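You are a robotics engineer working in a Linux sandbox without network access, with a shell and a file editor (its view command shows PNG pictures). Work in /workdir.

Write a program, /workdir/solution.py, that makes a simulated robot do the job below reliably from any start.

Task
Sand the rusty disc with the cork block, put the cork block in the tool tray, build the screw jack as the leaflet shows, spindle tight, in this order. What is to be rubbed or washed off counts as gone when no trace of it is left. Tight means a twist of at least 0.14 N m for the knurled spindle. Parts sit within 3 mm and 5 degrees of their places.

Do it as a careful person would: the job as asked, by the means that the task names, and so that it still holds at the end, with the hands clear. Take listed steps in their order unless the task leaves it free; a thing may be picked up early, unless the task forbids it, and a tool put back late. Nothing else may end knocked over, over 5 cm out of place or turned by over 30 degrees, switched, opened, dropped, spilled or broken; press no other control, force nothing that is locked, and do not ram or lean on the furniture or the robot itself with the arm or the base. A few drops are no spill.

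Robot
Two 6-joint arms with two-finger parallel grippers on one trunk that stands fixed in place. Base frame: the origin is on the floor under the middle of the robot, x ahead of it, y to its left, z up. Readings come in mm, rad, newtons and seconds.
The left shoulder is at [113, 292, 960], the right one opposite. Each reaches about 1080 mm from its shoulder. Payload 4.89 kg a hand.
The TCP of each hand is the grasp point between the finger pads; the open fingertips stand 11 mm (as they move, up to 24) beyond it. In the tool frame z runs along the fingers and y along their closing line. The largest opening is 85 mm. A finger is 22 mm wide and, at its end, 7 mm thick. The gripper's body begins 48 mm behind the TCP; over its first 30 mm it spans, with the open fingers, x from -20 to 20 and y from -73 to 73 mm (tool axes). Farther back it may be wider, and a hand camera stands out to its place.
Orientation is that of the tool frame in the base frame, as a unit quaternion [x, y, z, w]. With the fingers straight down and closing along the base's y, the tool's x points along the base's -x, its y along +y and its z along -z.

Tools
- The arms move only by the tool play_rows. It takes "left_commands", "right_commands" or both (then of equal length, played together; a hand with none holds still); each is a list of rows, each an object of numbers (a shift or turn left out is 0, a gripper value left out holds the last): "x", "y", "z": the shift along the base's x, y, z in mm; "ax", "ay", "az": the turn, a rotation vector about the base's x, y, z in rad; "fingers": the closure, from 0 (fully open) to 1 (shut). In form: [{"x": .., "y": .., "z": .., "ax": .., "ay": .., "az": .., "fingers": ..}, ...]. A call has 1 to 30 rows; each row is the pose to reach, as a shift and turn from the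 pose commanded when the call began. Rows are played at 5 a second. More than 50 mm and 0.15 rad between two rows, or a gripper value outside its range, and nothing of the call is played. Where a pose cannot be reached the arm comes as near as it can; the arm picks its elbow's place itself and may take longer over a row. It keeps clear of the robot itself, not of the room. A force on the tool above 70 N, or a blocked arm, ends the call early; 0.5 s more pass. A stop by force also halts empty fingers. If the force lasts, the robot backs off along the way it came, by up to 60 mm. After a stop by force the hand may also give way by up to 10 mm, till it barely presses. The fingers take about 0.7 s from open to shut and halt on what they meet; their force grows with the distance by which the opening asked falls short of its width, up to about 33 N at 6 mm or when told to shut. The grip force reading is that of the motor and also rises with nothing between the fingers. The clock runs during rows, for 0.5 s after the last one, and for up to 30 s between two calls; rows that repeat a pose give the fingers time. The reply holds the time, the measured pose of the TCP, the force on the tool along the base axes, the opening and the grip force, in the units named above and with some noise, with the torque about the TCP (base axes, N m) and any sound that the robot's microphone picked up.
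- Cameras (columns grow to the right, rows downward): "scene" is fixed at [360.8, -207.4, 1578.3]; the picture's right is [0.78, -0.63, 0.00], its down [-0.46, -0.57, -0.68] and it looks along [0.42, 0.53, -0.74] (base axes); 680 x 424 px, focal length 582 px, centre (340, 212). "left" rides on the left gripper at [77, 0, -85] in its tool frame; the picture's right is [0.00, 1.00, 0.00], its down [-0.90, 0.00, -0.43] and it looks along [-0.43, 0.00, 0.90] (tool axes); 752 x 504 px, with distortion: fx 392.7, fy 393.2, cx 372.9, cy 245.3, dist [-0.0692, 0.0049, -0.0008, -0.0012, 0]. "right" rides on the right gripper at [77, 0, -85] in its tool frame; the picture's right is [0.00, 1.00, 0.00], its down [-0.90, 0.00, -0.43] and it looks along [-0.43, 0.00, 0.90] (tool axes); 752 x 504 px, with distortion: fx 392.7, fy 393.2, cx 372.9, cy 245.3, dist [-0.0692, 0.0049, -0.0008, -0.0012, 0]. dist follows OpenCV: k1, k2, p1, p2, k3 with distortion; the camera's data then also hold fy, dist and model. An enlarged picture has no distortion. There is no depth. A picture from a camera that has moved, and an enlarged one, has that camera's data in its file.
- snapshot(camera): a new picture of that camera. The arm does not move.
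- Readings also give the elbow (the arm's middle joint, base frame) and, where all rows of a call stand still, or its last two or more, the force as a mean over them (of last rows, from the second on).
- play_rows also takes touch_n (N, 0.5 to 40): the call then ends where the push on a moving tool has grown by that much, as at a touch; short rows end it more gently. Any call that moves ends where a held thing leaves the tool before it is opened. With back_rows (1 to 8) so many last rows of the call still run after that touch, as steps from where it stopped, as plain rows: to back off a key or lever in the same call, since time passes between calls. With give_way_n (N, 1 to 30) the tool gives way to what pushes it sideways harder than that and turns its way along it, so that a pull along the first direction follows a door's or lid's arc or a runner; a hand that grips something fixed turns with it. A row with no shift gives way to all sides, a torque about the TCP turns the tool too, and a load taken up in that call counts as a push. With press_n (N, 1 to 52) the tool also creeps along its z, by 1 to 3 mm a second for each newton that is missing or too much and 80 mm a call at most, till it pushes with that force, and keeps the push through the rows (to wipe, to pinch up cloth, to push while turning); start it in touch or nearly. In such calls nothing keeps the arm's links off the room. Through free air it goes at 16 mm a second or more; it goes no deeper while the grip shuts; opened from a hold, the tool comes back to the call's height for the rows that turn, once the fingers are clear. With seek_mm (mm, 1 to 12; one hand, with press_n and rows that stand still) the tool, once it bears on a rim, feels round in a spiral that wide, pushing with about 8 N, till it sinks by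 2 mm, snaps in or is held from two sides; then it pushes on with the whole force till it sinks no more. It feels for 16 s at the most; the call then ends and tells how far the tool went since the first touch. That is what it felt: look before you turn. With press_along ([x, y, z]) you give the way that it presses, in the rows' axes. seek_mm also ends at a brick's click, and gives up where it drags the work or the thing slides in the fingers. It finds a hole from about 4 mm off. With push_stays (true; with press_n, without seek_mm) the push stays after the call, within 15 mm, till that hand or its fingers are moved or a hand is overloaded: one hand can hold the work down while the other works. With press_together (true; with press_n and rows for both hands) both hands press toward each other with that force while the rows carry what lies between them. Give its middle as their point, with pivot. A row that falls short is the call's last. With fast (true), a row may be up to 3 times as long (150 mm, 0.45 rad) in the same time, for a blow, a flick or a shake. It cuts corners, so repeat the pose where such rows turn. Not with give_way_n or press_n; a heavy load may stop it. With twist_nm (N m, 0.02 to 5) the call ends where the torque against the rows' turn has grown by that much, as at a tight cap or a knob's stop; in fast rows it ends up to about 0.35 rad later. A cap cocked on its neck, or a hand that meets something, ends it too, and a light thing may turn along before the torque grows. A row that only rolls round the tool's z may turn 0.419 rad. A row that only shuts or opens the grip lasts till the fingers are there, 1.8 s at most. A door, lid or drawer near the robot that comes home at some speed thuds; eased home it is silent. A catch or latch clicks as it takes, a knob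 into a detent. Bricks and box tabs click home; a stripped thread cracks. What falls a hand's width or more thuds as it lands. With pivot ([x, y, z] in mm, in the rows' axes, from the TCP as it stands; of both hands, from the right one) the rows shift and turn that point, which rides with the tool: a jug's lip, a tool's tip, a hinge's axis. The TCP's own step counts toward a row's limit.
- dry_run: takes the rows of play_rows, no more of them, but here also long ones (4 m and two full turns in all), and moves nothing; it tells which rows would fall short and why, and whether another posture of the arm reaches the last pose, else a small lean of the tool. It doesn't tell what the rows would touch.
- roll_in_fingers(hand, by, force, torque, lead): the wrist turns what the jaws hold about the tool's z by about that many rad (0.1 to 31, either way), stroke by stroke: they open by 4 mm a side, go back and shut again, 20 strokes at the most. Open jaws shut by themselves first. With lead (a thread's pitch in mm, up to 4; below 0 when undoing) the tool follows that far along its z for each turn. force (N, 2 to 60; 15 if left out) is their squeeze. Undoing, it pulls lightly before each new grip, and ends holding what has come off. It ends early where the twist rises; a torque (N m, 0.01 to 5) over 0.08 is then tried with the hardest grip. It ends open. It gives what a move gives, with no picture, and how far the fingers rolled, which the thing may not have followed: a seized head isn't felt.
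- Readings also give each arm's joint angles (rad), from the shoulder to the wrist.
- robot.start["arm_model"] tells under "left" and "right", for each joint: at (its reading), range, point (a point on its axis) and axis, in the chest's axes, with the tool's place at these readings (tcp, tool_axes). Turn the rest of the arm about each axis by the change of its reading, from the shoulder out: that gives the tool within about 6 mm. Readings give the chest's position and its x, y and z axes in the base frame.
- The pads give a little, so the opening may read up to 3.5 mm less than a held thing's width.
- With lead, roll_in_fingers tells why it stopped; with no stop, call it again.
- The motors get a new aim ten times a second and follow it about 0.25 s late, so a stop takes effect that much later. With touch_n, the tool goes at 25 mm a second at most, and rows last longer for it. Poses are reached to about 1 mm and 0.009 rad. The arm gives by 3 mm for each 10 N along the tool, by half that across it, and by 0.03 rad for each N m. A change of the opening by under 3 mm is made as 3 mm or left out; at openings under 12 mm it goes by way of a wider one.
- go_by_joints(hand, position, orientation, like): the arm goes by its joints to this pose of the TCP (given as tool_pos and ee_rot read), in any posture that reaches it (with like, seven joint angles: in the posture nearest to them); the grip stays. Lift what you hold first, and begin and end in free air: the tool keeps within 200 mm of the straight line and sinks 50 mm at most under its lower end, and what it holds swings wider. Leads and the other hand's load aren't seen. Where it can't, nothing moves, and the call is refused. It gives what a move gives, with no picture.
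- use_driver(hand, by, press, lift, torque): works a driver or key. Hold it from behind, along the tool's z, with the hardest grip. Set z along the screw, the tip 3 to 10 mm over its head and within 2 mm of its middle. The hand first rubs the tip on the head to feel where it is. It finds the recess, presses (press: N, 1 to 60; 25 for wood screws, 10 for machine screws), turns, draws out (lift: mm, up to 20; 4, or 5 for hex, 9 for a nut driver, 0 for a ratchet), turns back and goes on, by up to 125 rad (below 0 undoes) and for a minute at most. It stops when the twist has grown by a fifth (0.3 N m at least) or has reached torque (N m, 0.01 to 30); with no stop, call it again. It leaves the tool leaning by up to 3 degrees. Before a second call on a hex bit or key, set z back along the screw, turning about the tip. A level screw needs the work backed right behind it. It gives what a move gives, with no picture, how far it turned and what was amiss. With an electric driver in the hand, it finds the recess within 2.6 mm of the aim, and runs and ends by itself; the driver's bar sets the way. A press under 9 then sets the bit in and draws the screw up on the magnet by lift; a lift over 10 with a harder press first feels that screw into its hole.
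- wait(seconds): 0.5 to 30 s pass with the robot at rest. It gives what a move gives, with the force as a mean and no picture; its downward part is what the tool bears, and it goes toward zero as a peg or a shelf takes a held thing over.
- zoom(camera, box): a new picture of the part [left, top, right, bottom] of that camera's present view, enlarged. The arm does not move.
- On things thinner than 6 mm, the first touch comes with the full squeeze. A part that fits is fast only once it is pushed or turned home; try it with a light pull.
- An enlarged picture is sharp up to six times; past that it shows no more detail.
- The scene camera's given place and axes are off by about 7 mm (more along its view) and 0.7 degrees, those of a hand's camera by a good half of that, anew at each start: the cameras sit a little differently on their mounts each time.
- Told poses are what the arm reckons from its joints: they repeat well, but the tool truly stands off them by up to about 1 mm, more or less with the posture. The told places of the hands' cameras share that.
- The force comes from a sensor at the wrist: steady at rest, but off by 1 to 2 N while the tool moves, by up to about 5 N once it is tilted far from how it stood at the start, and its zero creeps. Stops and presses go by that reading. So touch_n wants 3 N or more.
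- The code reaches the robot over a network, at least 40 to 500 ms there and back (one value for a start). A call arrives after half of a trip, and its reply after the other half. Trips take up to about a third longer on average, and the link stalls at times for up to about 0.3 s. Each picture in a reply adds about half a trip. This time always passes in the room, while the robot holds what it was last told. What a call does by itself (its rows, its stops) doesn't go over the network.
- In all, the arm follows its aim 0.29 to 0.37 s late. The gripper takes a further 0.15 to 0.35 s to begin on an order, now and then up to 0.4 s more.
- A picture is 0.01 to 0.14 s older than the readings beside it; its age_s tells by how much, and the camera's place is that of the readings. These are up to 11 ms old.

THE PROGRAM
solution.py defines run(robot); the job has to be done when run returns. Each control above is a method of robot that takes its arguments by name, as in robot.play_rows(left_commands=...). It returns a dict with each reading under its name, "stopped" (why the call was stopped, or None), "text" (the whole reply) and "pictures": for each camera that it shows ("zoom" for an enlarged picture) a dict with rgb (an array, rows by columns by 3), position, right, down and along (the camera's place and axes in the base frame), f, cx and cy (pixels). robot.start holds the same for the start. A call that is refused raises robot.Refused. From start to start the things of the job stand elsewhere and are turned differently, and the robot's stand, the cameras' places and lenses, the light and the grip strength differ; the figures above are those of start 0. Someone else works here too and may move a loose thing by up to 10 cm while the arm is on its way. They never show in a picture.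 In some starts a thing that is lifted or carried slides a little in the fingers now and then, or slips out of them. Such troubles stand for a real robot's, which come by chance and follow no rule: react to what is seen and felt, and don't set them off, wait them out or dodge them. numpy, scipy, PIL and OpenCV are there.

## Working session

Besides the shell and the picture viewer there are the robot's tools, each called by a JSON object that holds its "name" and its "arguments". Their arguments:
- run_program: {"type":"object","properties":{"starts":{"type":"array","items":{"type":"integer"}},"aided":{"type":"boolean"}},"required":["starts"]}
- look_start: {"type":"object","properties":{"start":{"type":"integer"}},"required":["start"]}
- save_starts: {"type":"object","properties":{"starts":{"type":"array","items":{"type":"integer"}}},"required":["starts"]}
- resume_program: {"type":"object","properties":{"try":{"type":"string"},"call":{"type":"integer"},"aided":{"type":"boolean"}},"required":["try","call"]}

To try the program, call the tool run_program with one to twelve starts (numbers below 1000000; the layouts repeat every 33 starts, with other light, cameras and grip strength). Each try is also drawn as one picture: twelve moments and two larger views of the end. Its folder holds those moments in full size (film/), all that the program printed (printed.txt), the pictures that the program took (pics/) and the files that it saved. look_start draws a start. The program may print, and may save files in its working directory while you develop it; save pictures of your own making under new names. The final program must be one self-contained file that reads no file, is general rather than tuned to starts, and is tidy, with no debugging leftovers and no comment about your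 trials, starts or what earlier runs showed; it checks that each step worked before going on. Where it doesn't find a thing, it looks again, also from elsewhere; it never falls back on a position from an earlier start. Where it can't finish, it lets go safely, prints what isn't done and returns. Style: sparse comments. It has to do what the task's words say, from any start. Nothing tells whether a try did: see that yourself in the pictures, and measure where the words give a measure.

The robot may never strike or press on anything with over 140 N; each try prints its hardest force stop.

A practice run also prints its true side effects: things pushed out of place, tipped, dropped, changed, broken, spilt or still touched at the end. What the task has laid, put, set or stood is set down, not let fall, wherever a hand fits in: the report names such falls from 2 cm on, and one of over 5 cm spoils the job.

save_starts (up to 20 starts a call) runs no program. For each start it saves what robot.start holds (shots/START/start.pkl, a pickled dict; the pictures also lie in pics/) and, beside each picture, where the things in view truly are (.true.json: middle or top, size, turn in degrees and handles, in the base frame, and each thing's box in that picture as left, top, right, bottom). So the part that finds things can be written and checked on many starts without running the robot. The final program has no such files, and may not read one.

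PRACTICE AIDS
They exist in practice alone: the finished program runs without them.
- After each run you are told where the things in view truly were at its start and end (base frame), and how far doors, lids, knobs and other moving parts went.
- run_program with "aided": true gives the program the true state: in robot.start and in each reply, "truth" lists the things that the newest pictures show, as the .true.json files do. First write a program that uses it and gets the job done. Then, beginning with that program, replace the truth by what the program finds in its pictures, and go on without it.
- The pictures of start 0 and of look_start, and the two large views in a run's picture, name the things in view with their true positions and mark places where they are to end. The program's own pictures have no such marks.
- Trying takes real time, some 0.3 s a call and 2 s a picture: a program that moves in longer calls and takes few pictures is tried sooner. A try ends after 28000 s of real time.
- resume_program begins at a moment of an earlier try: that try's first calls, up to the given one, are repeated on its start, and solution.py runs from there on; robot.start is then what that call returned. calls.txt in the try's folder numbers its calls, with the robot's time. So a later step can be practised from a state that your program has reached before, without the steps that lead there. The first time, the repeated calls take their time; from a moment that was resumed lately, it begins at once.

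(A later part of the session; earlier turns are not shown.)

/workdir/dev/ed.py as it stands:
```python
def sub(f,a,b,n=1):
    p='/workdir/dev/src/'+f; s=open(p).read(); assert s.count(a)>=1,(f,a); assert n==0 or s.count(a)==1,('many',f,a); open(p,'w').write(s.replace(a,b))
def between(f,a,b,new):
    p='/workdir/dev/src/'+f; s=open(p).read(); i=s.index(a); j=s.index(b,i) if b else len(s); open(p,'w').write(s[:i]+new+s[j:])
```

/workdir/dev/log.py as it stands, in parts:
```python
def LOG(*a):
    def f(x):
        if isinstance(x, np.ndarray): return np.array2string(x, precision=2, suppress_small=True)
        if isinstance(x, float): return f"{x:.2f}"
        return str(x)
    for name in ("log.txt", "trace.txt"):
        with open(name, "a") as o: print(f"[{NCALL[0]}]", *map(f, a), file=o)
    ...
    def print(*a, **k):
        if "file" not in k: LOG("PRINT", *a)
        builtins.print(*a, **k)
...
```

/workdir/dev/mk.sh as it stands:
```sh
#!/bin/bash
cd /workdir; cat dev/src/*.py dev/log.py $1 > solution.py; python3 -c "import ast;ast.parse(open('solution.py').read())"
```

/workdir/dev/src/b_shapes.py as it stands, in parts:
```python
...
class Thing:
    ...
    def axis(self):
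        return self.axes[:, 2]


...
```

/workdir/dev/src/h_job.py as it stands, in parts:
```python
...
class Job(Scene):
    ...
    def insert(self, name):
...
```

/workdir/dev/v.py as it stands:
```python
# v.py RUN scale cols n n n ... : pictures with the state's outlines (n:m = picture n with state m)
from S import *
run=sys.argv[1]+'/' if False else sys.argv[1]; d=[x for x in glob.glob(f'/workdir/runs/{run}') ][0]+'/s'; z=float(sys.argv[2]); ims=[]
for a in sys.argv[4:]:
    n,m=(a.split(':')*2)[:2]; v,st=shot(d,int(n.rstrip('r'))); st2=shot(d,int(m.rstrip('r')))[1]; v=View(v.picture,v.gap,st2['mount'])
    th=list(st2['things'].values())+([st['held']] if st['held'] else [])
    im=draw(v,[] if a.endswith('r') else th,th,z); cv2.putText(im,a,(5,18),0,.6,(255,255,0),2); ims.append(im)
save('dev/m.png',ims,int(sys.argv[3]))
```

{"name": "resume_program", "arguments": {"try": "032_start239", "call": 190}}

```text
start 239: the program ran to its end; ended at 623 s after 61 calls; force stops 0; side effects: none; picture: runs/033_start239/film.png
truly, at the start (base frame, mm): cork block middle [729.0, -242.0, 756.0], turned -171.0 degrees; rusty disc middle [764.0, -374.0, 763.0], turned -45.0 degrees; tool tray top [612.0, -367.0, 744.0], turned -129.0 degrees; thrust ring middle [923.0, -102.0, 773.0], turned -135.0 degrees; jack saddle middle [992.0, -39.0, 754.0], turned -62.0 degrees; knurled spindle middle [957.0, -213.0, 760.0], turned 113.0 degrees; vice screw bar middle [788.0, 181.0, 846.0], turned to 0.0 degrees (shut 0.0, open 200.0); vice jaw middle [841.0, 233.0, 870.0], slid to 0.0 (shut 0.0, open 80.0); tool tray middle [612.0, -367.0, 747.0], turned -129.0 degrees; middle left small parts cabinet drawer middle [576.0, -817.0, 1105.0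], slid to 0.0 (shut 0.0, open 125.0)
truly, at the end (base frame, mm): cork block middle [615.0, -370.0, 760.0], turned 141.0 degrees; rusty disc middle [870.0, -289.0, 871.0], turned -60.0 degrees; tool tray top [612.0, -367.0, 744.0], turned -129.0 degrees; thrust ring middle [870.0, -289.0, 838.0], turned -120.0 degrees; jack saddle middle [870.0, -289.0, 857.0], turned -124.0 degrees; knurled spindle middle [870.0, -290.0, 826.0], turned 119.0 degrees; jack leaflet middle [1009.0, -395.0, 873.0], turned -137.0 degrees; tool tray middle [612.0, -367.0, 747.0], turned -129.0 degrees
truly, parts that move: vice screw bar turns from 0 (shut) to 200 (open) degrees: 0 at the start, 0 to 0 on the way, 0 at the end; vice jaw slides from 0 (shut) to 80 (open) mm: 0 at the start, 0 to 0 on the way, 0 at the end; middle left small parts cabinet drawer slides from 0 (shut) to 125 (open) mm: 0 at the start, 0 to 0 on the way, 0 at the end
Trying again: the disc does not sit in its place
True
```

```bash
cd /workdir; cut -c1-140 runs/033_start239/log.txt
```

```text
[2] inhand disc 0.76 [0.21 0.18 0.42] [-0.34  0.08  0.9 ] -1.94
[2] update saddle 0.83 [0.14 0.29 0.  ]
[2] lower disc shift [0.14 0.29 0.  ] z [ 0. -0. -1.]
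[7] touch [-0.25  0.13  0.63] [0.2 1.4 0. ]
[13] examine disc 0.98 [ 869.19 -289.33  870.66] [-1.66 -2.04 -3.05] [0.06 0.   1.  ]
[13] face [0. 0. 1.]
[13] seated? disc [-0.45  1.26  3.28] 0.00
[15] update tray 0.94 [ 0.73 -0.16 -0.  ]
[15] update block 0.91 [-0.19  0.29 -0.  ]
[15] update disc 0.98 [-0.1   0.21 -0.  ]
[15] pick disc cost 0.00 gap 66 z [ 0. -0. -1.] at [ 869.25 -287.96  873.17] [-0.  0.  1.]
[23] inhand disc 0.64 [0.65 0.13 0.16] [-1.56 -0.01  2.46] -0.72
[25] inhand disc 0.66 [0.58 0.17 0.14] [-1.46  0.25  2.19] -0.62
[25] update saddle 0.79 [ 0.1  -0.07 -0.  ]
[25] lower disc shift [ 0.1  -0.07 -0.  ] z [ 0. -0. -1.]
[30] touch [ 0.76 -0.35  2.58] [0.1 0.8 0. ]
[36] examine disc 0.91 [ 870.66 -291.33  873.86] [-0.05 -1.34 -1.82] [ 0.1  -0.03  0.99]
[36] face [ 0. -0.  1.]
[36] seated? disc [ 0.68 -1.69  1.75] 0.00
[36] 
[36] PRINT Trying again: the disc does not sit in its place
[36] seated? disc [ 0.68 -1.69  1.75] 0.00
[38] update disc 0.94 [ 0.31 -0.17  0.  ]
[38] pick disc cost 3.50 gap 66 z [-0. -0. -1.] at [ 870.74 -291.42  872.05] [0. 0. 1.]
[46] inhand disc 0.71 [0.14 0.34 0.31] [-0.76  0.27  0.24] -1.36
[48] inhand disc 0.70 [0.01 0.33 0.29] [-0.41 -0.01 -0.33] -1.29
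[48] update saddle 0.81 [ 0.23  0.33 -0.  ]
[48] lower disc shift [ 0.23  0.33 -0.  ] z [ 0. -0. -1.]
[53] touch [-0.32  0.1  -1.64] [0.6 0.4 0.1]
[59] examine disc 0.98 [ 869.59 -289.08  870.78] [-0.07  0.01 -1.06] [ 0.03 -0.04  1.  ]
[59] face [ 0. -0.  1.]
[59] seated? disc [-0.38  0.33  0.38] 0.00
[59] PRINT True
[61] cpu 8.04
```

```bash
cd /workdir; python3 - <<'E'
import glob,re,numpy as np
for n in ('spindle','ring','saddle','disc'):
    v=[]
    for f in glob.glob('runs/02[5-9]*/log.txt')+glob.glob('runs/03[12]*/log.txt'):
        for l in open(f):
            if f'seated? {n}' in l: v.append(np.array(re.findall(r'\[([^\]]*)\]',l)[1].split(),float))
    v=np.array(v); print(n,len(v),v.mean(0).round(2),v.std(0).round(2),np.sort(np.linalg.norm(v,axis=1))[-6:].round(2))
E
cd dev; python3 - <<'E'
from ed import *
between('h_job.py','''        high = 1.7 if''','''    def insert(self''','''        LOG("seated?", name, offset, np.degrees(np.arccos(min(1,thing.axis[2]))))
        return np.linalg.norm(offset) < (1.5 if name == "disc" else 2.6) and thing.axis[2] > 0.997

''')
E
./mk.sh
```

```text
spindle 43 [ 0.02 -0.   -0.09] [0.3  0.22 0.32] [0.7  0.72 0.8  0.95 1.05 1.16]
ring 43 [-0.    0.03  0.56] [0.33 0.24 0.38] [1.05 1.05 1.07 1.25 1.47 1.88]
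saddle 44 [-0.02  0.13 -0.07] [0.33 0.24 0.34] [0.71 0.75 0.76 0.79 0.94 1.05]
disc 84 [-0.17  0.02  0.13] [0.25 0.28 0.23] [0.75 0.75 0.88 0.89 1.3  1.3 ]
```

{"name": "run_program", "arguments": {"starts": [243,244,245,246,247,248,249,250,251,252,272,281]}}

```text
start 243: the program ran to its end; ended at 631 s after 221 calls; force stops 0; side effects: none; picture: runs/034_start243/film.png
truly, at the start (base frame, mm): cork block middle [666.0, 400.0, 756.0], turned -2.0 degrees; rusty disc middle [805.0, 175.0, 763.0], turned 0.0 degrees; tool tray top [746.0, 80.0, 744.0], turned -90.0 degrees; thrust ring middle [725.0, 480.0, 773.0], turned -90.0 degrees; jack saddle middle [624.0, 514.0, 754.0], turned 53.0 degrees; knurled spindle middle [739.0, 541.0, 760.0], turned 138.0 degrees; vice screw bar middle [430.0, 585.0, 846.0], turned to 0.0 degrees (shut 0.0, open 200.0); vice jaw middle [430.0, 660.0, 870.0], slid to 0.0 (shut 0.0, open 80.0); tool tray middle [746.0, 80.0, 747.0], turned -90.0 degrees
truly, at the end (base frame, mm): cork block middle [746.0, 80.0, 760.0], turned -180.0 degrees; rusty disc middle [820.0, 310.0, 871.0], turned 15.0 degrees; tool tray top [746.0, 80.0, 744.0], turned -90.0 degrees; thrust ring middle [820.0, 310.0, 838.0], turned -120.0 degrees; jack saddle middle [820.0, 310.0, 857.0], turned -7.0 degrees; knurled spindle middle [820.0, 310.0, 826.0], turned 57.0 degrees; jack leaflet middle [983.0, 293.0, 873.0], turned -89.0 degrees; tool tray middle [746.0, 80.0, 747.0], turned -90.0 degrees
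truly, parts that move: vice screw bar turns from 0 (shut) to 200 (open) degrees: 0 at the start, 0 to 0 on the way, 0 at the end; vice jaw slides from 0 (shut) to 80 (open) mm: 0 at the start, 0 to 0 on the way, 0 at the end
The job is done.

start 244: the program ran to its end; ended at 611 s after 242 calls; force stops 0; side effects: none; picture: runs/034_start244/film.png
truly, at the start (base frame, mm): cork block middle [754.0, 228.0, 756.0], turned 104.0 degrees; rusty disc middle [854.0, 124.0, 764.0], turned 0.0 degrees; tool tray top [949.0, 6.0, 744.0], turned -92.0 degrees; thrust ring middle [794.0, 421.0, 773.0], turned -95.0 degrees; jack saddle middle [866.0, 594.0, 754.0], turned 6.0 degrees; knurled spindle middle [726.0, 340.0, 760.0], turned -42.0 degrees; vice screw bar middle [480.0, 535.0, 846.0], turned to 0.0 degrees (shut 0.0, open 200.0); vice jaw middle [480.0, 610.0, 870.0], slid to 0.0 (shut 0.0, open 80.0)
truly, at the end (base frame, mm): cork block middle [944.0, 6.0, 760.0], turned -2.0 degrees; rusty disc middle [870.0, 260.0, 871.0], turned 23.0 degrees; tool tray top [949.0, 6.0, 744.0], turned -92.0 degrees; thrust ring middle [870.0, 260.0, 838.0], turned 130.0 degrees; jack saddle middle [870.0, 260.0, 857.0], turned -9.0 degrees; knurled spindle middle [870.0, 260.0, 826.0], turned 113.0 degrees; jack leaflet middle [1022.0, 314.0, 873.0], turned -87.0 degrees; vice screw bar middle [480.0, 535.0, 846.0], turned to 0.0 degrees (shut 0.0, open 200.0)
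truly, parts that move: vice screw bar turns from 0 (shut) to 200 (open) degrees: 0 at the start, 0 to 0 on the way, 0 at the end; vice jaw slides from 0 (shut) to 80 (open) mm: 0 at the start, 0 to 0 on the way, 0 at the end; bottom left small parts cabinet drawer slides from 0 (shut) to 125 (open) mm: 0 at the start, 0 to 0 on the way, 0 at the end
Trying again: the ring slipped out of the fingers
The job is done.

start 245: the program ran to its end; ended at 562 s after 219 calls; force stops 0; side effects: none; picture: runs/034_start245/film.png
truly, at the start (base frame, mm): cork block middle [716.0, 229.0, 756.0], turned -150.0 degrees; rusty disc middle [805.0, 125.0, 763.0], turned 0.0 degrees; tool tray top [760.0, 13.0, 744.0], turned -74.0 degrees; thrust ring middle [725.0, 430.0, 773.0], turned -90.0 degrees; jack saddle middle [684.0, 126.0, 754.0], turned -92.0 degrees; knurled spindle middle [832.0, 503.0, 762.0], turned 172.0 degrees; vice screw bar middle [430.0, 535.0, 846.0], turned to 0.0 degrees (shut 0.0, open 200.0); vice jaw middle [430.0, 610.0, 870.0], slid to 0.0 (shut 0.0, open 80.0); tool tray middle [760.0, 13.0, 747.0], turned -74.0 degrees; top tool cabinet drawer middle [769.0, -450.0, 872.0], slid to 0.0 (shut 0.0, open 375.0); second tool cabinet drawer middle [769.0, -450.0, 779.0], slid to 0.0 (shut 0.0, open 375.0)
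truly, at the end (base frame, mm): cork block middle [758.0, 13.0, 760.0], turned -164.0 degrees; rusty disc middle [820.0, 259.0, 871.0], turned 14.0 degrees; tool tray top [760.0, 13.0, 744.0], turned -74.0 degrees; thrust ring middle [820.0, 260.0, 838.0], turned -120.0 degrees; jack saddle middle [820.0, 260.0, 857.0], turned -121.0 degrees; knurled spindle middle [820.0, 260.0, 826.0], turned 129.0 degrees; jack leaflet middle [987.0, 280.0, 873.0], turned -88.0 degrees; tool tray middle [760.0, 13.0, 747.0], turned -74.0 degrees
truly, parts that move: vice screw bar turns from 0 (shut) to 200 (open) degrees: 0 at the start, 0 to 0 on the way, 0 at the end; vice jaw slides from 0 (shut) to 80 (open) mm: 0 at the start, 0 to 0 on the way, 0 at the end; top tool cabinet drawer slides from 0 (shut) to 375 (open) mm: 0 at the start, 0 to 0 on the way, 0 at the end; second tool cabinet drawer slides from 0 (shut) to 375 (open) mm: 0 at the start, 0 to 0 on the way, 0 at the end
Trying again: the fingers did not close on the saddle
The job is done.

start 246: the program ran to its end; ended at 544 s after 196 calls; force stops 0; side effects: none; picture: runs/034_start246/film.png
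truly, at the start (base frame, mm): cork block middle [738.0, 270.0, 756.0], turned -68.0 degrees; rusty disc middle [855.0, 275.0, 763.0], turned 0.0 degrees; tool tray top [825.0, 148.0, 744.0], turned -93.0 degrees; thrust ring middle [813.0, 586.0, 773.0], turned -92.0 degrees; jack saddle middle [700.0, 488.0, 754.0], turned -110.0 degrees; knurled spindle middle [740.0, 335.0, 762.0], turned 90.0 degrees; vice screw bar middle [480.0, 685.0, 846.0], turned to 0.0 degrees (shut 0.0, open 200.0); vice jaw middle [480.0, 760.0, 870.0], slid to 0.0 (shut 0.0, open 80.0)
truly, at the end (base frame, mm): cork block middle [827.0, 148.0, 760.0], turned 177.0 degrees; rusty disc middle [871.0, 410.0, 871.0], turned 15.0 degrees; tool tray top [825.0, 148.0, 744.0], turned -93.0 degrees; thrust ring middle [870.0, 410.0, 838.0], turned -107.0 degrees; jack saddle middle [870.0, 410.0, 857.0], turned -80.0 degrees; knurled spindle middle [870.0, 410.0, 826.0], turned -173.0 degrees; jack leaflet middle [1028.0, 360.0, 873.0], turned -95.0 degrees; tool tray middle [825.0, 148.0, 747.0], turned -93.0 degrees; vice screw bar middle [480.0, 685.0, 846.0], turned to 0.0 degrees (shut 0.0, open 200.0)
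truly, parts that move: vice screw bar turns from 0 (shut) to 200 (open) degrees: 0 at the start, 0 to 0 on the way, 0 at the end; vice jaw slides from 0 (shut) to 80 (open) mm: 0 at the start, 0 to 0 on the way, 0 at the end; second tool cabinet drawer slides from 0 (shut) to 375 (open) mm: 0 at the start, 0 to 0 on the way, 0 at the end; top tool cabinet drawer slides from 0 (shut) to 375 (open) mm: 0 at the start, 0 to 0 on the way, 0 at the end
The job is done.

start 247: the program ran to its end; ended at 274 s after 130 calls; force stops 0; side effects: jack spindle on the floor; picture: runs/034_start247/film.png
truly, at the start (base frame, mm): cork block middle [681.0, 217.0, 756.0], turned -16.0 degrees; rusty disc middle [805.0, 175.0, 763.0], turned 0.0 degrees; tool tray top [677.0, 95.0, 744.0], turned 179.0 degrees; thrust ring middle [747.0, 479.0, 773.0], turned -90.0 degrees; jack saddle middle [694.0, 339.0, 754.0], turned -92.0 degrees; knurled spindle middle [643.0, 473.0, 760.0], turned 41.0 degrees; tool tray middle [677.0, 95.0, 747.0], turned 179.0 degrees; vice screw bar middle [430.0, 585.0, 846.0], turned to 0.0 degrees (shut 0.0, open 200.0); vice jaw middle [430.0, 660.0, 870.0], slid to 0.0 (shut 0.0, open 80.0)
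truly, at the end (base frame, mm): cork block middle [677.0, 95.0, 760.0], turned -92.0 degrees; rusty disc middle [805.0, 176.0, 764.0], turned 0.0 degrees; tool tray top [677.0, 95.0, 744.0], turned 179.0 degrees; thrust ring middle [747.0, 479.0, 773.0], turned -90.0 degrees; jack saddle middle [694.0, 339.0, 754.0], turned -92.0 degrees; knurled spindle middle [237.0, 359.0, 22.0], turned 134.0 degrees; jack leaflet middle [970.0, 229.0, 873.0], turned -95.0 degrees; tool tray middle [677.0, 95.0, 747.0], turned 179.0 degrees
truly, parts that move: vice screw bar turns from 0 (shut) to 200 (open) degrees: 0 at the start, 0 to 0 on the way, 0 at the end; vice jaw slides from 0 (shut) to 80 (open) mm: 0 at the start, 0 to 0 on the way, 0 at the end
Trying again: there is no free way for the arm
Trying again: the spindle slipped out of the fingers
Trying again: there is no free way for the arm
Trying again: there is no free way for the arm
Trying again: there is no free way for the arm
Trying again: there is no free way for the arm
Trying again: there is no free way for the arm
Trying again: there is no free way for the arm
Trying again: there is no free way for the arm
Trying again: there is no free way for the arm
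Trying again: there is no free way for the arm
Trying again: there is no free way for the arm
Not done: screw the spindle in tight; put the ring on the spindle; put the saddle on the spindle; lay the disc in the saddle; check the result

start 248: the program ran to its end; ended at 594 s after 214 calls; force stops 0; side effects: none; picture: runs/034_start248/film.png
truly, at the start (base frame, mm): cork block middle [649.0, -368.0, 756.0], turned 46.0 degrees; rusty disc middle [658.0, -551.0, 763.0], turned -45.0 degrees; tool tray top [538.0, -535.0, 744.0], turned -44.0 degrees; thrust ring middle [841.0, -296.0, 773.0], turned -148.0 degrees; jack saddle middle [744.0, -388.0, 754.0], turned -83.0 degrees; knurled spindle middle [943.0, -225.0, 760.0], turned 89.0 degrees; vice screw bar middle [682.0, 4.0, 846.0], turned to 0.0 degrees (shut 0.0, open 200.0); vice jaw middle [735.0, 57.0, 870.0], slid to 0.0 (shut 0.0, open 80.0); tool tray middle [538.0, -535.0, 747.0], turned -44.0 degrees; jack leaflet middle [865.0, -603.0, 873.0], turned -135.0 degrees
truly, at the end (base frame, mm): cork block middle [547.0, -537.0, 760.0], turned 47.0 degrees; rusty disc middle [764.0, -466.0, 871.0], turned -14.0 degrees; tool tray top [538.0, -535.0, 744.0], turned -44.0 degrees; thrust ring middle [763.0, -466.0, 838.0], turned -150.0 degrees; jack saddle middle [764.0, -466.0, 857.0], turned -83.0 degrees; knurled spindle middle [764.0, -466.0, 826.0], turned 35.0 degrees; jack leaflet middle [865.0, -603.0, 873.0], turned -135.0 degrees; tool tray middle [538.0, -535.0, 747.0], turned -44.0 degrees
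truly, parts that move: vice screw bar turns from 0 (shut) to 200 (open) degrees: 0 at the start, 0 to 0 on the way, 0 at the end; vice jaw slides from 0 (shut) to 80 (open) mm: 0 at the start, 0 to 0 on the way, 0 at the end
Trying again: the ring slipped out of the fingers
The job is done.

start 249: the program ran to its end; ended at 603 s after 194 calls; force stops 0; side effects: none; picture: runs/034_start249/film.png
truly, at the start (base frame, mm): cork block middle [725.0, 188.0, 756.0], turned 82.0 degrees; rusty disc middle [805.0, 125.0, 763.0], turned 0.0 degrees; tool tray top [699.0, 45.0, 744.0], turned -87.0 degrees; thrust ring middle [766.0, 421.0, 773.0], turned -96.0 degrees; jack saddle middle [662.0, 338.0, 754.0], turned 131.0 degrees; knurled spindle middle [627.0, 180.0, 760.0], turned 166.0 degrees; tool tray middle [699.0, 45.0, 747.0], turned -87.0 degrees; vice screw bar middle [430.0, 535.0, 846.0], turned to 0.0 degrees (shut 0.0, open 200.0); vice jaw middle [430.0, 610.0, 870.0], slid to 0.0 (shut 0.0, open 80.0); top tool cabinet drawer middle [769.0, -450.0, 872.0], slid to 0.0 (shut 0.0, open 375.0); second tool cabinet drawer middle [769.0, -450.0, 779.0], slid to 0.0 (shut 0.0, open 375.0)
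truly, at the end (base frame, mm): cork block middle [698.0, 45.0, 760.0], turned 4.0 degrees; rusty disc middle [820.0, 260.0, 871.0], turned 14.0 degrees; tool tray top [699.0, 45.0, 744.0], turned -87.0 degrees; thrust ring middle [820.0, 260.0, 838.0], turned -95.0 degrees; jack saddle middle [820.0, 260.0, 857.0], turned 161.0 degrees; knurled spindle middle [820.0, 260.0, 826.0], turned -131.0 degrees; jack leaflet middle [975.0, 240.0, 873.0], turned -90.0 degrees; tool tray middle [699.0, 45.0, 747.0], turned -87.0 degrees
truly, parts that move: vice screw bar turns from 0 (shut) to 200 (open) degrees: 0 at the start, 0 to 0 on the way, 0 at the end; vice jaw slides from 0 (shut) to 80 (open) mm: 0 at the start, 0 to 0 on the way, 0 at the end; top tool cabinet drawer slides from 0 (shut) to 375 (open) mm: 0 at the start, 0 to 0 on the way, 0 at the end; second tool cabinet drawer slides from 0 (shut) to 375 (open) mm: 0 at the start, 0 to 0 on the way, 0 at the end
The job is done.

start 250: the program ran to its end; ended at 691 s after 286 calls; force stops 0; side effects: none; picture: runs/034_start250/film.png
truly, at the start (base frame, mm): cork block middle [773.0, 282.0, 756.0], turned 94.0 degrees; rusty disc middle [855.0, 225.0, 763.0], turned 0.0 degrees; tool tray top [763.0, 105.0, 744.0], turned -98.0 degrees; thrust ring middle [775.0, 530.0, 773.0], turned -90.0 degrees; jack saddle middle [793.0, 374.0, 754.0], turned -92.0 degrees; knurled spindle middle [775.0, 586.0, 760.0], turned -169.0 degrees; vice screw bar middle [480.0, 635.0, 846.0], turned to 0.0 degrees (shut 0.0, open 200.0); vice jaw middle [480.0, 710.0, 870.0], slid to 0.0 (shut 0.0, open 80.0)
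truly, at the end (base frame, mm): cork block middle [765.0, 104.0, 760.0], turned -8.0 degrees; rusty disc middle [870.0, 360.0, 871.0], turned 2.0 degrees; tool tray top [763.0, 105.0, 744.0], turned -98.0 degrees; thrust ring middle [870.0, 360.0, 838.0], turned -95.0 degrees; jack saddle middle [870.0, 360.0, 857.0], turned -107.0 degrees; knurled spindle middle [870.0, 360.0, 826.0], turned -134.0 degrees; jack leaflet middle [1026.0, 303.0, 873.0], turned -92.0 degrees; tool tray middle [763.0, 105.0, 747.0], turned -98.0 degrees
truly, parts that move: vice screw bar turns from 0 (shut) to 200 (open) degrees: 0 at the start, 0 to 0 on the way, 0 at the end; vice jaw slides from 0 (shut) to 80 (open) mm: 0 at the start, 0 to 0 on the way, 0 at the end; bottom left small parts cabinet drawer slides from 0 (shut) to 125 (open) mm: 0 at the start, 0 to 0 on the way, 0 at the end
Trying again: the ring slipped out of the fingers
Trying again: the disc slipped out of the fingers
Trying again: the disc slipped out of the fingers
The job is done.

start 251: the program ran to its end; ended at 626 s after 238 calls; force stops 0; side effects: none; picture: runs/034_start251/film.png
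truly, at the start (base frame, mm): cork block middle [779.0, 256.0, 756.0], turned -170.0 degrees; rusty disc middle [905.0, 225.0, 763.0], turned 0.0 degrees; tool tray top [852.0, 113.0, 744.0], turned -85.0 degrees; thrust ring middle [872.0, 523.0, 773.0], turned -77.0 degrees; jack saddle middle [722.0, 360.0, 754.0], turned -8.0 degrees; knurled spindle middle [930.0, 478.0, 762.0], turned 171.0 degrees; vice screw bar middle [530.0, 635.0, 846.0], turned to 0.0 degrees (shut 0.0, open 200.0); vice jaw middle [530.0, 710.0, 870.0], slid to 0.0 (shut 0.0, open 80.0)
truly, at the end (base frame, mm): cork block middle [851.0, 113.0, 760.0], turned -175.0 degrees; rusty disc middle [921.0, 360.0, 871.0], turned 9.0 degrees; tool tray top [852.0, 113.0, 744.0], turned -85.0 degrees; thrust ring middle [920.0, 360.0, 838.0], turned -62.0 degrees; jack saddle middle [920.0, 360.0, 857.0], turned -40.0 degrees; knurled spindle middle [920.0, 360.0, 826.0], turned -2.0 degrees; jack leaflet middle [1088.0, 384.0, 873.0], turned -93.0 degrees; tool tray middle [852.0, 113.0, 747.0], turned -85.0 degrees
truly, parts that move: vice screw bar turns from 0 (shut) to 200 (open) degrees: 0 at the start, 0 to 0 on the way, 0 at the end; vice jaw slides from 0 (shut) to 80 (open) mm: 0 at the start, 0 to 0 on the way, 0 at the end; middle left small parts cabinet drawer slides from 0 (shut) to 125 (open) mm: 0 at the start, 0 to 0 on the way, 0 at the end; bottom left small parts cabinet drawer slides from 0 (shut) to 125 (open) mm: 0 at the start, 0 to 0 on the way, 0 at the end; top tool cabinet drawer slides from 0 (shut) to 375 (open) mm: 0 at the start, 0 to 0 on the way, 0 at the end
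Trying again: the fingers did not close on the saddle
The job is done.

start 252: the program ran to its end; ended at 573 s after 216 calls; force stops 0; side effects: none; picture: runs/034_start252/film.png
truly, at the start (base frame, mm): cork block middle [768.0, 143.0, 756.0], turned 64.0 degrees; rusty disc middle [855.0, 125.0, 763.0], turned 0.0 degrees; tool tray top [775.0, 18.0, 744.0], turned -83.0 degrees; thrust ring middle [825.0, 417.0, 773.0], turned -88.0 degrees; jack saddle middle [752.0, 318.0, 754.0], turned -36.0 degrees; knurled spindle middle [814.0, 514.0, 760.0], turned -10.0 degrees; vice screw bar middle [480.0, 535.0, 846.0], turned to 0.0 degrees (shut 0.0, open 200.0); vice jaw middle [480.0, 610.0, 870.0], slid to 0.0 (shut 0.0, open 80.0); tool tray middle [775.0, 18.0, 747.0], turned -83.0 degrees
truly, at the end (base frame, mm): cork block middle [772.0, 18.0, 760.0], turned 7.0 degrees; rusty disc middle [870.0, 260.0, 871.0], turned 15.0 degrees; tool tray top [775.0, 18.0, 744.0], turned -83.0 degrees; thrust ring middle [870.0, 260.0, 838.0], turned -103.0 degrees; jack saddle middle [870.0, 260.0, 857.0], turned -21.0 degrees; knurled spindle middle [870.0, 260.0, 826.0], turned -116.0 degrees; jack leaflet middle [1030.0, 229.0, 873.0], turned -87.0 degrees; tool tray middle [775.0, 18.0, 747.0], turned -83.0 degrees; vice screw bar middle [480.0, 535.0, 846.0], turned to 0.0 degrees (shut 0.0, open 200.0)
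truly, parts that move: vice screw bar turns from 0 (shut) to 200 (open) degrees: 0 at the start, 0 to 0 on the way, 0 at the end; vice jaw slides from 0 (shut) to 80 (open) mm: 0 at the start, 0 to 0 on the way, 0 at the end; bottom left small parts cabinet drawer slides from 0 (shut) to 125 (open) mm: 0 at the start, 0 to 0 on the way, 0 at the end
Trying again: the fingers did not close on the spindle
The job is done.

start 272: the program ran to its end; ended at 652 s after 237 calls; force stops 0; side effects: none; picture: runs/034_start272/film.png
truly, at the start (base frame, mm): cork block middle [729.0, -242.0, 756.0], turned -171.0 degrees; rusty disc middle [764.0, -374.0, 763.0], turned -45.0 degrees; tool tray top [612.0, -367.0, 744.0], turned -129.0 degrees; thrust ring middle [923.0, -102.0, 773.0], turned -135.0 degrees; jack saddle middle [992.0, -39.0, 754.0], turned -62.0 degrees; knurled spindle middle [957.0, -213.0, 760.0], turned 113.0 degrees; bottom left small parts cabinet drawer middle [576.0, -817.0, 1008.0], slid to 0.0 (shut 0.0, open 125.0); top tool cabinet drawer middle [332.0, -756.0, 872.0], slid to 0.0 (shut 0.0, open 375.0); tool tray middle [612.0, -367.0, 747.0], turned -129.0 degrees; vice screw bar middle [788.0, 181.0, 846.0], turned to 0.0 degrees (shut 0.0, open 200.0); vice jaw middle [841.0, 233.0, 870.0], slid to 0.0 (shut 0.0, open 80.0)
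truly, at the end (base frame, mm): cork block middle [614.0, -368.0, 760.0], turned 141.0 degrees; rusty disc middle [869.0, -289.0, 871.0], turned -23.0 degrees; tool tray top [612.0, -367.0, 744.0], turned -129.0 degrees; thrust ring middle [870.0, -289.0, 838.0], turned -120.0 degrees; jack saddle middle [870.0, -290.0, 857.0], turned -123.0 degrees; knurled spindle middle [870.0, -290.0, 826.0], turned 137.0 degrees; jack leaflet middle [1009.0, -395.0, 873.0], turned -137.0 degrees; tool tray middle [612.0, -367.0, 747.0], turned -129.0 degrees
truly, parts that move: bottom left small parts cabinet drawer slides from 0 (shut) to 125 (open) mm: 0 at the start, 0 to 0 on the way, 0 at the end; top tool cabinet drawer slides from 0 (shut) to 375 (open) mm: 0 at the start, 0 to 0 on the way, 0 at the end; vice screw bar turns from 0 (shut) to 200 (open) degrees: 0 at the start, 0 to 0 on the way, 0 at the end; vice jaw slides from 0 (shut) to 80 (open) mm: 0 at the start, 0 to 0 on the way, 0 at the end
The job is done.

start 281: the program ran to its end; ended at 1815 s after 908 calls; force stops 0; side effects: jack ring on the floor; picture: runs/034_start281/film.png
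truly, at the start (base frame, mm): cork block middle [649.0, -368.0, 756.0], turned 46.0 degrees; rusty disc middle [658.0, -551.0, 763.0], turned -45.0 degrees; tool tray top [538.0, -535.0, 744.0], turned -44.0 degrees; thrust ring middle [841.0, -296.0, 773.0], turned -148.0 degrees; jack saddle middle [744.0, -388.0, 754.0], turned -83.0 degrees; knurled spindle middle [943.0, -225.0, 760.0], turned 89.0 degrees; tool tray middle [538.0, -535.0, 747.0], turned -44.0 degrees; vice screw bar middle [682.0, 4.0, 846.0], turned to 0.0 degrees (shut 0.0, open 200.0); vice jaw middle [735.0, 57.0, 870.0], slid to 0.0 (shut 0.0, open 80.0); jack leaflet middle [865.0, -603.0, 873.0], turned -135.0 degrees
truly, at the end (base frame, mm): cork block middle [546.0, -534.0, 760.0], turned 47.0 degrees; rusty disc middle [659.0, -550.0, 764.0], turned -44.0 degrees; tool tray top [538.0, -535.0, 744.0], turned -44.0 degrees; jack saddle middle [744.0, -388.0, 754.0], turned -83.0 degrees; knurled spindle middle [764.0, -466.0, 826.0], turned 42.0 degrees; jack leaflet middle [865.0, -603.0, 873.0], turned -135.0 degrees; tool tray middle [538.0, -535.0, 747.0], turned -44.0 degrees
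truly, parts that move: vice screw bar turns from 0 (shut) to 200 (open) degrees: 0 at the start, 0 to 0 on the way, 0 at the end; vice jaw slides from 0 (shut) to 80 (open) mm: 0 at the start, 0 to 0 on the way, 0 at the end; bottom left small parts cabinet drawer slides from 0 (shut) to 125 (open) mm: 0 at the start, 0 to 0 on the way, 0 at the end; top tool cabinet drawer slides from 0 (shut) to 375 (open) mm: 0 at the start, 0 to 0 on the way, 0 at the end
Trying again: the ring slipped out of the fingers
Trying again: the ring is not to be seen
Trying again: the ring is not to be seen
Trying again: the ring is not to be seen
Trying again: the ring is not to be seen
Trying again: the ring is not to be seen
Trying again: the ring is not to be seen
Trying again: the ring is not to be seen
Trying again: the ring is not to be seen
Trying again: the ring is not to be seen
Trying again: the ring is not to be seen
Trying again: the ring is not to be seen
Not done: put the ring on the spindle; put the saddle on the spindle; lay the disc in the saddle; check the result
```

```bash
cd /workdir; n=$(grep -n "pick spindle" runs/034_start247/trace.txt | head -1 | cut -d: -f1); sed -n "$((n-8)),$((n+46))p" runs/034_start247/trace.txt | sed "s/play_rows {'left_commands'/rows/; s/cpu [0-9]* //" | cut -c1-175
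```

```text
[75] examine block 0.95 [676.96  94.89 759.2 ] [-0.11  0.47 -2.07] [0.01 0.   1.  ]
[75] stowed? [ 0.23 -0.53  3.72] [40.27 24.59  0.28]
[75] done put the block in the tray
[76] rows: 21} 186.6 [599.3, 435.7, 816.8] [2.9, -1.5, 1.9] [0.02, 0.44, 0.29] 56.3 
[77] snapshot {'camera': 'left'} 
[77] update saddle 0.90 [ 0.23 -0.04  0.  ]
[77] update ring 0.85 [-0.12  0.07 -0.  ]
[77] update spindle 0.76 [-0.03  0.84 -0.  ]
[77] pick spindle cost 0.04 gap 56 z [ 0.55  0.47 -0.69] at [644.47 473.8  759.6 ] [-0.76 -0.65 -0.02]
[78] rows: 13, 'touch_n': 6} 190.3 [634.3, 465.4, 772.2] [3.4, -2.2, 2.0] [0.09, 0.49, 0.38] 56.3 
[79] rows: 4, 'touch_n': 6} 191.9 [638.4, 468.2, 767.2] [2.4, -1.6, 2.4] [0.01, 0.41, 0.27] 56.3 
[80] rows: 2, 'touch_n': 20} 193.1 [637.9, 468.8, 767.2] [2.9, -1.9, 2.4] [0.04, 0.46, 0.32] 56.3 
[81] rows: 2, 'touch_n': 20} 194.3 [638.3, 468.6, 768.0] [2.5, -1.8, 1.6] [0.09, 0.37, 0.27] 56.3 
[82] rows: 2, 'touch_n': 20} 195.5 [638.1, 468.1, 767.5] [2.5, -1.7, 1.9] [0.05, 0.37, 0.27] 56.3 
[83] rows: 4} 197.7 [638.1, 468.1, 767.7] [2.7, -1.7, 2.1] [0.08, 0.38, 0.28] 40.0 
[84] rows: 5, 'touch_n': 20} 200.3 [637.9, 468.5, 806.8] [2.7, -1.3, -0.7] [0.04, 0.4, 0.27] 40.0 
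[85] snapshot {'camera': 'left'} 
[85] inhand spindle 0.51 [2.56 0.73 0.21] [-7.93 -0.34  8.44] -0.94
[85] 
[85] PRINT Trying again: there is no free way for the arm
[86] rows: 6, 'touch_n': 10} 204.5 [637.5, 468.7, 844.0] [2.7, -1.3, 1.8] [0.04, 0.41, 0.23] 0.0 ['stopped in row 5 (left hand): the held thing left the tool; the commanded po
[86] 
[86] PRINT Trying again: the spindle slipped out of the fingers
[87] rows: 4} 206.9 [637.6, 468.8, 844.1] [2.8, -1.1, 1.5] [0.04, 0.39, 0.23] 20.0 ['heard: thud']
[88] rows: 5, 'touch_n': 10} 209.7 [609.3, 445.8, 877.9] [2.5, -1.0, 1.6] [0.01, 0.36, 0.21] 20.0 
[89] rows: 20} 214.7 [669.8, 485.5, 981.3] [-0.1, 0.8, 0.3] [-0.1, -0.01, 0.02] 85.3 
[90] snapshot {'camera': 'left'} 
[90] find spindle 0.30 [599.17 630.3  759.46] [-1. -0. -0.]
[91] rows: 6} 218.0 [642.1, 632.9, 859.1] [-0.6, 1.0, 0.1] [-0.11, -0.09, 0.04] 85.3 
[92] snapshot {'camera': 'left'} 
[92] 
[92] PRINT Trying again: there is no free way for the arm
[93] rows: 6} 220.4 [668.8, 485.6, 980.9] [-0.6, 1.2, -0.4] [-0.16, -0.08, 0.03] 85.3 
[94] snapshot {'camera': 'left'} 
[94] find spindle 0.30 [597.09 642.09 759.83] [-1.   -0.    0.01]
[95] rows: 6} 223.9 [639.9, 645.8, 858.7] [-0.6, 0.5, 0.7] [-0.05, -0.1, 0.02] 85.3 
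[96] snapshot {'camera': 'left'} 
[96] 
[96] PRINT Trying again: there is no free way for the arm
[97] rows: 6} 226.4 [669.3, 485.4, 980.6] [-0.2, 1.1, 0.1] [-0.14, -0.02, 0.04] 85.3 
[98] snapshot {'camera': 'left'} 
[98] find spindle 0.30 [599.47 630.55 759.58] [-1.   -0.   -0.01]
[99] rows: 6} 230.0 [641.6, 633.1, 859.8] [-0.5, 0.6, -0.1] [-0.06, -0.06, 0.03] 85.3 
[100] snapshot {'camera': 'left'} 
[100] 
[100] PRINT Trying again: there is no free way for the arm
[101] rows: 6} 232.4 [669.2, 485.8, 980.7] [-0.3, 0.8, -0.2] [-0.09, -0.02, 0.03] 85.3 
[102] snapshot {'camera': 'left'} 
[102] find spindle 0.31 [597.55 641.02 759.75] [-1.   -0.    0.01]
[103] rows: 6} 235.7 [639.9, 644.7, 859.3] [-0.4, 0.9, 0.4] [-0.11, -0.06, 0.05] 85.3 
[104] snapshot {'camera': 'left'} 
[104] 
[104] PRINT Trying again: there is no free way for the arm
[105] rows: 6} 238.3 [669.9, 485.5, 981.0] [-0.1, 1.2, 0.0] [-0.15, 0.02, 0.04] 85.3 
[106] snapshot {'camera': 'left'} 
```

```bash
cd /workdir; n=$(grep -n "pick ring" runs/034_start281/trace.txt | head -1 | cut -d: -f1); sed -n "$((n)),$((n+22))p" runs/034_start281/trace.txt | sed "s/play_rows {'right_commands'/rows/; s/cpu [0-9]* //" | cut -c1-260
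```

```text
[113] pick ring cost 0.00 gap 48 z [-0.  0. -1.] at [ 841.2  -297.66  774.37] [ 0. -0.  1.]
[114] rows: 13, 'touch_n': 6} 387.1 [841.7, -297.9, 803.1] [0.0, -0.4, 0.5] [0.06, -0.02, -0.03] 48.1 
[115] rows: 4, 'touch_n': 6} 388.7 [841.1, -297.7, 794.1] [0.3, -0.4, -0.5] [0.04, -0.01, -0.05] 48.1 
[116] rows: 2, 'touch_n': 20} 389.8 [841.1, -297.9, 794.3] [0.2, -0.4, -0.5] [0.04, -0.03, -0.04] 48.1 
[117] rows: 2, 'touch_n': 20} 390.9 [841.1, -297.8, 794.2] [0.1, -0.3, -0.4] [0.06, -0.01, -0.02] 48.1 
[118] rows: 2, 'touch_n': 20} 392.1 [841.5, -296.8, 795.2] [0.3, -0.8, -0.5] [0.12, 0.01, -0.04] 48.1 
[119] rows: 4} 394.0 [841.2, -297.2, 794.9] [0.2, -0.3, 0.0] [0.06, -0.04, -0.04] 32.0 
[120] rows: 5, 'touch_n': 20} 396.5 [841.2, -297.7, 834.8] [0.1, -0.1, -1.1] [0.06, -0.04, -0.05] 32.0 
[121] snapshot {'camera': 'right'} 
[121] inhand ring 0.88 [0.06 0.12 0.31] [ 0.24  0.15 -0.16] -1.44
[122] rows: 6} 398.8 [797.6, -413.5, 888.6] [0.0, -0.3, -0.6] [0.01, -0.02, -0.04] 0.0 ['stopped in row 4 (right hand): the held thing left the tool; the commanded pose is now the measured one']
[122] 
[122] PRINT Trying again: the ring slipped out of the fingers
[123] rows: 4} 400.9 [797.7, -413.6, 888.9] [0.0, -0.5, -0.4] [0.06, -0.02, -0.04] 20.0 ['heard: thud, thud, thud']
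[124] rows: 4} 403.2 [823.3, -421.8, 981.6] [0.0, 0.2, -0.4] [-0.02, -0.01, -0.03] 85.1 
[125] snapshot {'camera': 'right'} 
[125] find ring 0.00 None None
[125] find ring 0.00 None None
[125] find ring 0.00 None None
[126] rows: 12} 407.7 [831.2, -331.3, 1005.0] [-0.5, -1.0, -0.6] [0.15, -0.12, -0.04] 85.1 
[127] rows: 12} 410.8 [808.4, -248.8, 1033.9] [0.4, -1.0, -0.4] [0.15, 0.0, -0.01] 85.1 
[128] snapshot {'camera': 'right'} 
[129] rows: 6} 412.9 [666.9, -380.7, 1032.4] [0.7, -0.4, -0.3] [0.07, 0.03, -0.05] 85.1 
```

```bash
cd /workdir; python3 - <<'E'
import glob,re,numpy as np
for f in sorted(glob.glob('runs/02[5-9]*/log.txt')+glob.glob('runs/03[124]*/log.txt')):
    L=open(f).read().split('\n')
    for i,l in enumerate(L):
        if ' inhand ' in l:
            b=re.findall(r'\[([^\]]*)\]',l); e=np.array(b[1].split(),float)
            if e.max()>1:
                nxt=next((x for x in L[i+1:] if 'PRINT' in x or 'examine' in x),'')
                print(f[5:17],l[:75],'|',L[i-1].split()[1] if len(L[i-1].split())>1 else '','|',nxt[:62] if 'PRINT' in nxt else 'ok')
E
python3 dev/v.py 034_start247 0.8 2 77 85r 85:85 90r
```

```text
028_start107 [52] inhand block 0.82 [1.96 1.23 0.34] [ 3.75  0.16 -8.22] -1.54 | rust | ok
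028_start107 [90] inhand spindle 0.59 [0.35 1.28 0.05] [0.91 0.27 2.41] -0.09 | inhand | ok
028_start107 [214] inhand disc 0.64 [0.51 0.2  1.23] [-1.58  0.08  1.69] -5.63 | pick | ok
028_start107 [216] inhand disc 0.67 [0.23 0.41 1.5 ] [-0.11  0.33  1.17] -6.90 | inhand | ok
028_start201 [64] inhand block 0.78 [0.56 1.07 0.24] [ 0.23 -0.13 -3.03] -1.07 | done | ok
028_start201 [120] inhand spindle 0.57 [0.13 1.1  0.28] [ 1.69 -0.34  0.68] 1.29 | seek | ok
028_start202 [65] inhand block 0.71 [1.3  2.68 0.23] [-0.    0.1   7.24] -1.03 | done | ok
028_start202 [89] inhand spindle 0.74 [0.65 1.45 0.56] [ 3.61 -0.18 -0.86] 2.57 | inhand | ok
028_start202 [164] inhand saddle 0.69 [1.21 0.19 2.19] [ 3.66 -0.04 -4.06] 10.00 | pick | ok
028_start203 [57] inhand block 0.83 [0.4  1.27 0.34] [-0.57 -0.15 -2.66] -1.53 | rust | ok
028_start203 [69] inhand block 0.73 [0.75 1.95 0.14] [ 0.45 -0.06  4.58] -0.62 | done | ok
028_start207 [40] inhand block 0.81 [0.51 1.08 0.5 ] [ 0.04 -0.06  2.87] -2.27 | update | ok
028_start207 [53] inhand block 0.83 [0.51 1.72 0.29] [-0.93 -0.1  -3.46] -1.29 | rust | ok
028_start207 [95] inhand spindle 0.47 [1.53 1.14 1.59] [-5.72 -0.13  4.26] -7.30 | seek | ok
028_start207 [125] inhand ring 0.84 [0.28 1.52 0.24] [ 1.22 -0.11  2.45] -1.09 | inhand | ok
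028_start208 [66] inhand block 0.76 [1.21 2.18 0.22] [-0.53  0.2   6.46] 0.93 | done | ok
028_start208 [87] inhand spindle 0.62 [0.35 0.25 1.02] [ 0.61 -0.23 -1.48] 4.63 | pick | ok
028_start208 [89] inhand spindle 0.52 [1.05 0.96 0.17] [-1.29 -0.07  4.79] 0.68 | inhand | ok
028_start209 [40] inhand block 0.78 [1.07 2.22 0.4 ] [-0.03 -0.34  5.98] -1.75 | update | [64] PRINT Trying again: the block slipped out of the fingers
028_start215 [52] inhand block 0.81 [1.32 0.8  0.24] [ 2.64  0.38 -5.44] -1.05 | rust | ok
029_start210 [64] inhand block 0.67 [0.48 1.34 0.66] [-0.39 -0.18 -3.01] 3.03 | done | ok
029_start210 [85] inhand spindle 0.60 [0.31 0.12 1.03] [ 0.61 -0.09 -1.27] 4.71 | pick | ok
029_start210 [206] inhand disc 0.54 [0.45 0.18 1.05] [-1.45 -0.03  1.47] -4.77 | pick | ok
029_start212 [40] inhand block 0.81 [0.88 1.8  0.41] [0.07 0.15 4.91] -1.87 | update | ok
029_start212 [53] inhand block 0.84 [0.6  1.01 0.29] [ 0.16 -0.06 -3.13] -1.34 | rust | ok
029_start212 [154] inhand saddle 0.76 [0.86 1.94 0.05] [ 0.25 -0.35  4.93] -0.08 | seek | ok
029_start214 [55] inhand block 0.73 [1.09 2.08 0.51] [ 0.15 -0.3  -5.91] -2.32 | rust | ok
029_start214 [70] inhand block 0.78 [0.96 1.64 0.31] [ 0.23  0.14 -5.04] -1.38 | done | ok
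029_start215 [52] inhand block 0.85 [0.21 1.07 0.65] [1.92 0.27 0.24] -2.96 | rust | ok
029_start216 [65] inhand block 0.82 [0.5  1.52 0.4 ] [-0.62  0.03 -3.25] -1.84 | done | ok
029_start217 [53] inhand block 0.83 [0.46 1.06 0.31] [-0.02 -0.   -2.69] -1.41 | rust | ok
029_start217 [66] inhand block 0.76 [0.62 1.3  0.41] [ 0.17  0.08 -3.46] -1.86 | done | ok
029_start217 [170] inhand saddle 0.75 [0.94 2.11 0.18] [-0.09 -0.19  5.4 ] 0.83 | inhand | ok
029_start219 [57] inhand block 0.83 [0.78 1.16 0.28] [ 0.55  0.08 -3.93] -1.29 | rust | ok
029_start219 [72] inhand block 0.79 [0.28 0.82 1.05] [ 1.8   0.02 -0.21] 4.79 | done | ok
031_start221 [64] inhand block 0.81 [0.37 1.45 0.58] [0.81 0.11 2.73] -2.65 | done | ok
031_start221 [187] inhand disc 0.76 [0.42 1.08 0.25] [ 0.21 -0.04  2.55] -1.13 | inhand | ok
031_start222 [53] inhand block 0.78 [0.98 1.82 0.23] [ 0.23  0.04 -5.27] -1.05 | rust | ok
031_start223 [71] inhand block 0.76 [0.69 1.57 0.21] [-0.3   0.47 -3.96] -0.64 | done | ok
031_start223 [101] inhand spindle 0.50 [0.75 1.25 1.51] [-3.66 -0.02  1.46] -6.91 | seek | ok
031_start226 [52] inhand block 0.78 [0.86 1.15 0.33] [ 0.89  0.11 -4.17] -1.53 | rust | ok
031_start226 [67] inhand block 0.76 [0.35 0.08 1.01] [ 0.85  0.06 -1.32] 4.61 | done | ok
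031_start228 [101] inhand spindle 0.39 [0.98 2.63 1.78] [-6.09  0.    0.14] 8.17 | pick | ok
031_start228 [151] inhand spindle 0.38 [0.31 3.18 0.3 ] [ 4.81 -0.05  2.19] -1.34 | seek | ok
031_start229 [43] inhand block 0.82 [0.68 2.04 0.44] [ 0.89 -0.    4.37] -2.01 | update | ok
032_start224 [53] inhand block 0.80 [0.55 1.7  0.21] [-0.74 -0.07 -3.59] -0.95 | rust | ok
032_start232 [144] inhand saddle 0.82 [0.48 1.28 0.39] [ 0.31 -0.02  2.97] 1.78 | pick | ok
032_start233 [64] inhand block 0.79 [0.69 1.32 0.33] [ 0.12 -0.06 -3.76] -1.49 | done | ok
032_start234 [54] inhand block 0.84 [0.76 1.38 0.31] [ 0.36 -0.06 -4.05] -1.42 | rust | ok
032_start234 [178] inhand ring 0.40 [0.81 1.19 0.11] [ 0.52  0.05 -4.07] 0.07 | seek | ok
032_start235 [53] inhand block 0.82 [0.57 1.62 0.35] [-0.63  0.23 -3.58] -1.57 | rust | ok
032_start237 [56] inhand block 0.80 [0.63 2.2  0.28] [-1.16 -0.06 -4.38] -1.27 | rust | ok
032_start237 [71] inhand block 0.78 [0.78 1.85 0.35] [-0.35 -0.17 -4.56] -1.50 | done | ok
032_start238 [52] inhand block 0.83 [0.68 1.56 0.23] [-0.2  -0.27 -3.93] -1.01 | rust | ok
032_start240 [53] inhand block 0.81 [0.33 1.39 0.21] [-0.92  0.04 -2.51] -0.96 | rust | ok
032_start240 [88] inhand spindle 0.62 [0.16 1.55 0.11] [ 2.4  -0.02  0.97] 0.49 | inhand | [95] PRINT Trying again: the spindle did not go into its place
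032_start240 [95] inhand spindle 0.51 [0.43 1.68 1.58] [-3.31  0.21 -0.07] -7.22 | seek | [95] PRINT Trying again: the spindle did not go into its place
032_start241 [113] inhand spindle 0.68 [0.34 1.99 0.44] [ 3.4  -0.08  0.94] 1.99 | inhand | ok
032_start242 [65] inhand block 0.80 [0.51 1.17 0.42] [-0.09  0.15 -2.97] -1.90 | done | ok
034_start243 [52] inhand block 0.85 [0.52 1.71 0.39] [-0.75 -0.19 -3.52] -1.78 | rust | ok
034_start243 [67] inhand block 0.75 [0.68 1.81 0.38] [-0.51  0.3  -4.17] -1.69 | done | ok
034_start244 [69] inhand block 0.81 [0.27 0.38 1.19] [ 1.18 -0.05 -0.65] 5.45 | done | ok
034_start245 [73] inhand block 0.79 [0.13 0.44 1.03] [-0.22 -0.05 -0.9 ] 4.73 | done | ok
034_start247 [39] inhand block 0.82 [0.79 1.53 0.21] [-0.12 -0.07  4.32] -0.98 | update | ok
034_start247 [64] inhand block 0.77 [1.39 2.42 0.13] [-0.41 -0.03  7.34] -0.61 | done | ok
034_start247 [85] inhand spindle 0.51 [2.56 0.73 0.21] [-7.93 -0.34  8.44] -0.94 | pick | [85] PRINT Trying again: there is no free way for the arm
034_start250 [53] inhand block 0.72 [0.53 2.46 0.21] [-1.76  0.02 -4.25] -0.94 | rust | ok
034_start251 [65] inhand block 0.75 [0.84 1.1  0.32] [ 0.81  0.15 -4.11] -1.45 | done | ok
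034_start251 [147] inhand ring 0.82 [0.26 0.07 1.01] [-0.77  0.03  0.89] -4.61 | pick | ok
034_start252 [56] inhand block 0.82 [0.9  1.45 0.32] [ 0.39  0.1  -4.65] -1.48 | rust | ok
034_start272 [88] inhand block 0.78 [0.95 1.51 0.35] [ 0.51 -0.1  -4.9 ] -1.59 | done | ok
034_start281 [52] inhand block 0.83 [0.92 1.31 0.28] [ 0.83  0.09 -4.59] -1.28 | rust | ok
```

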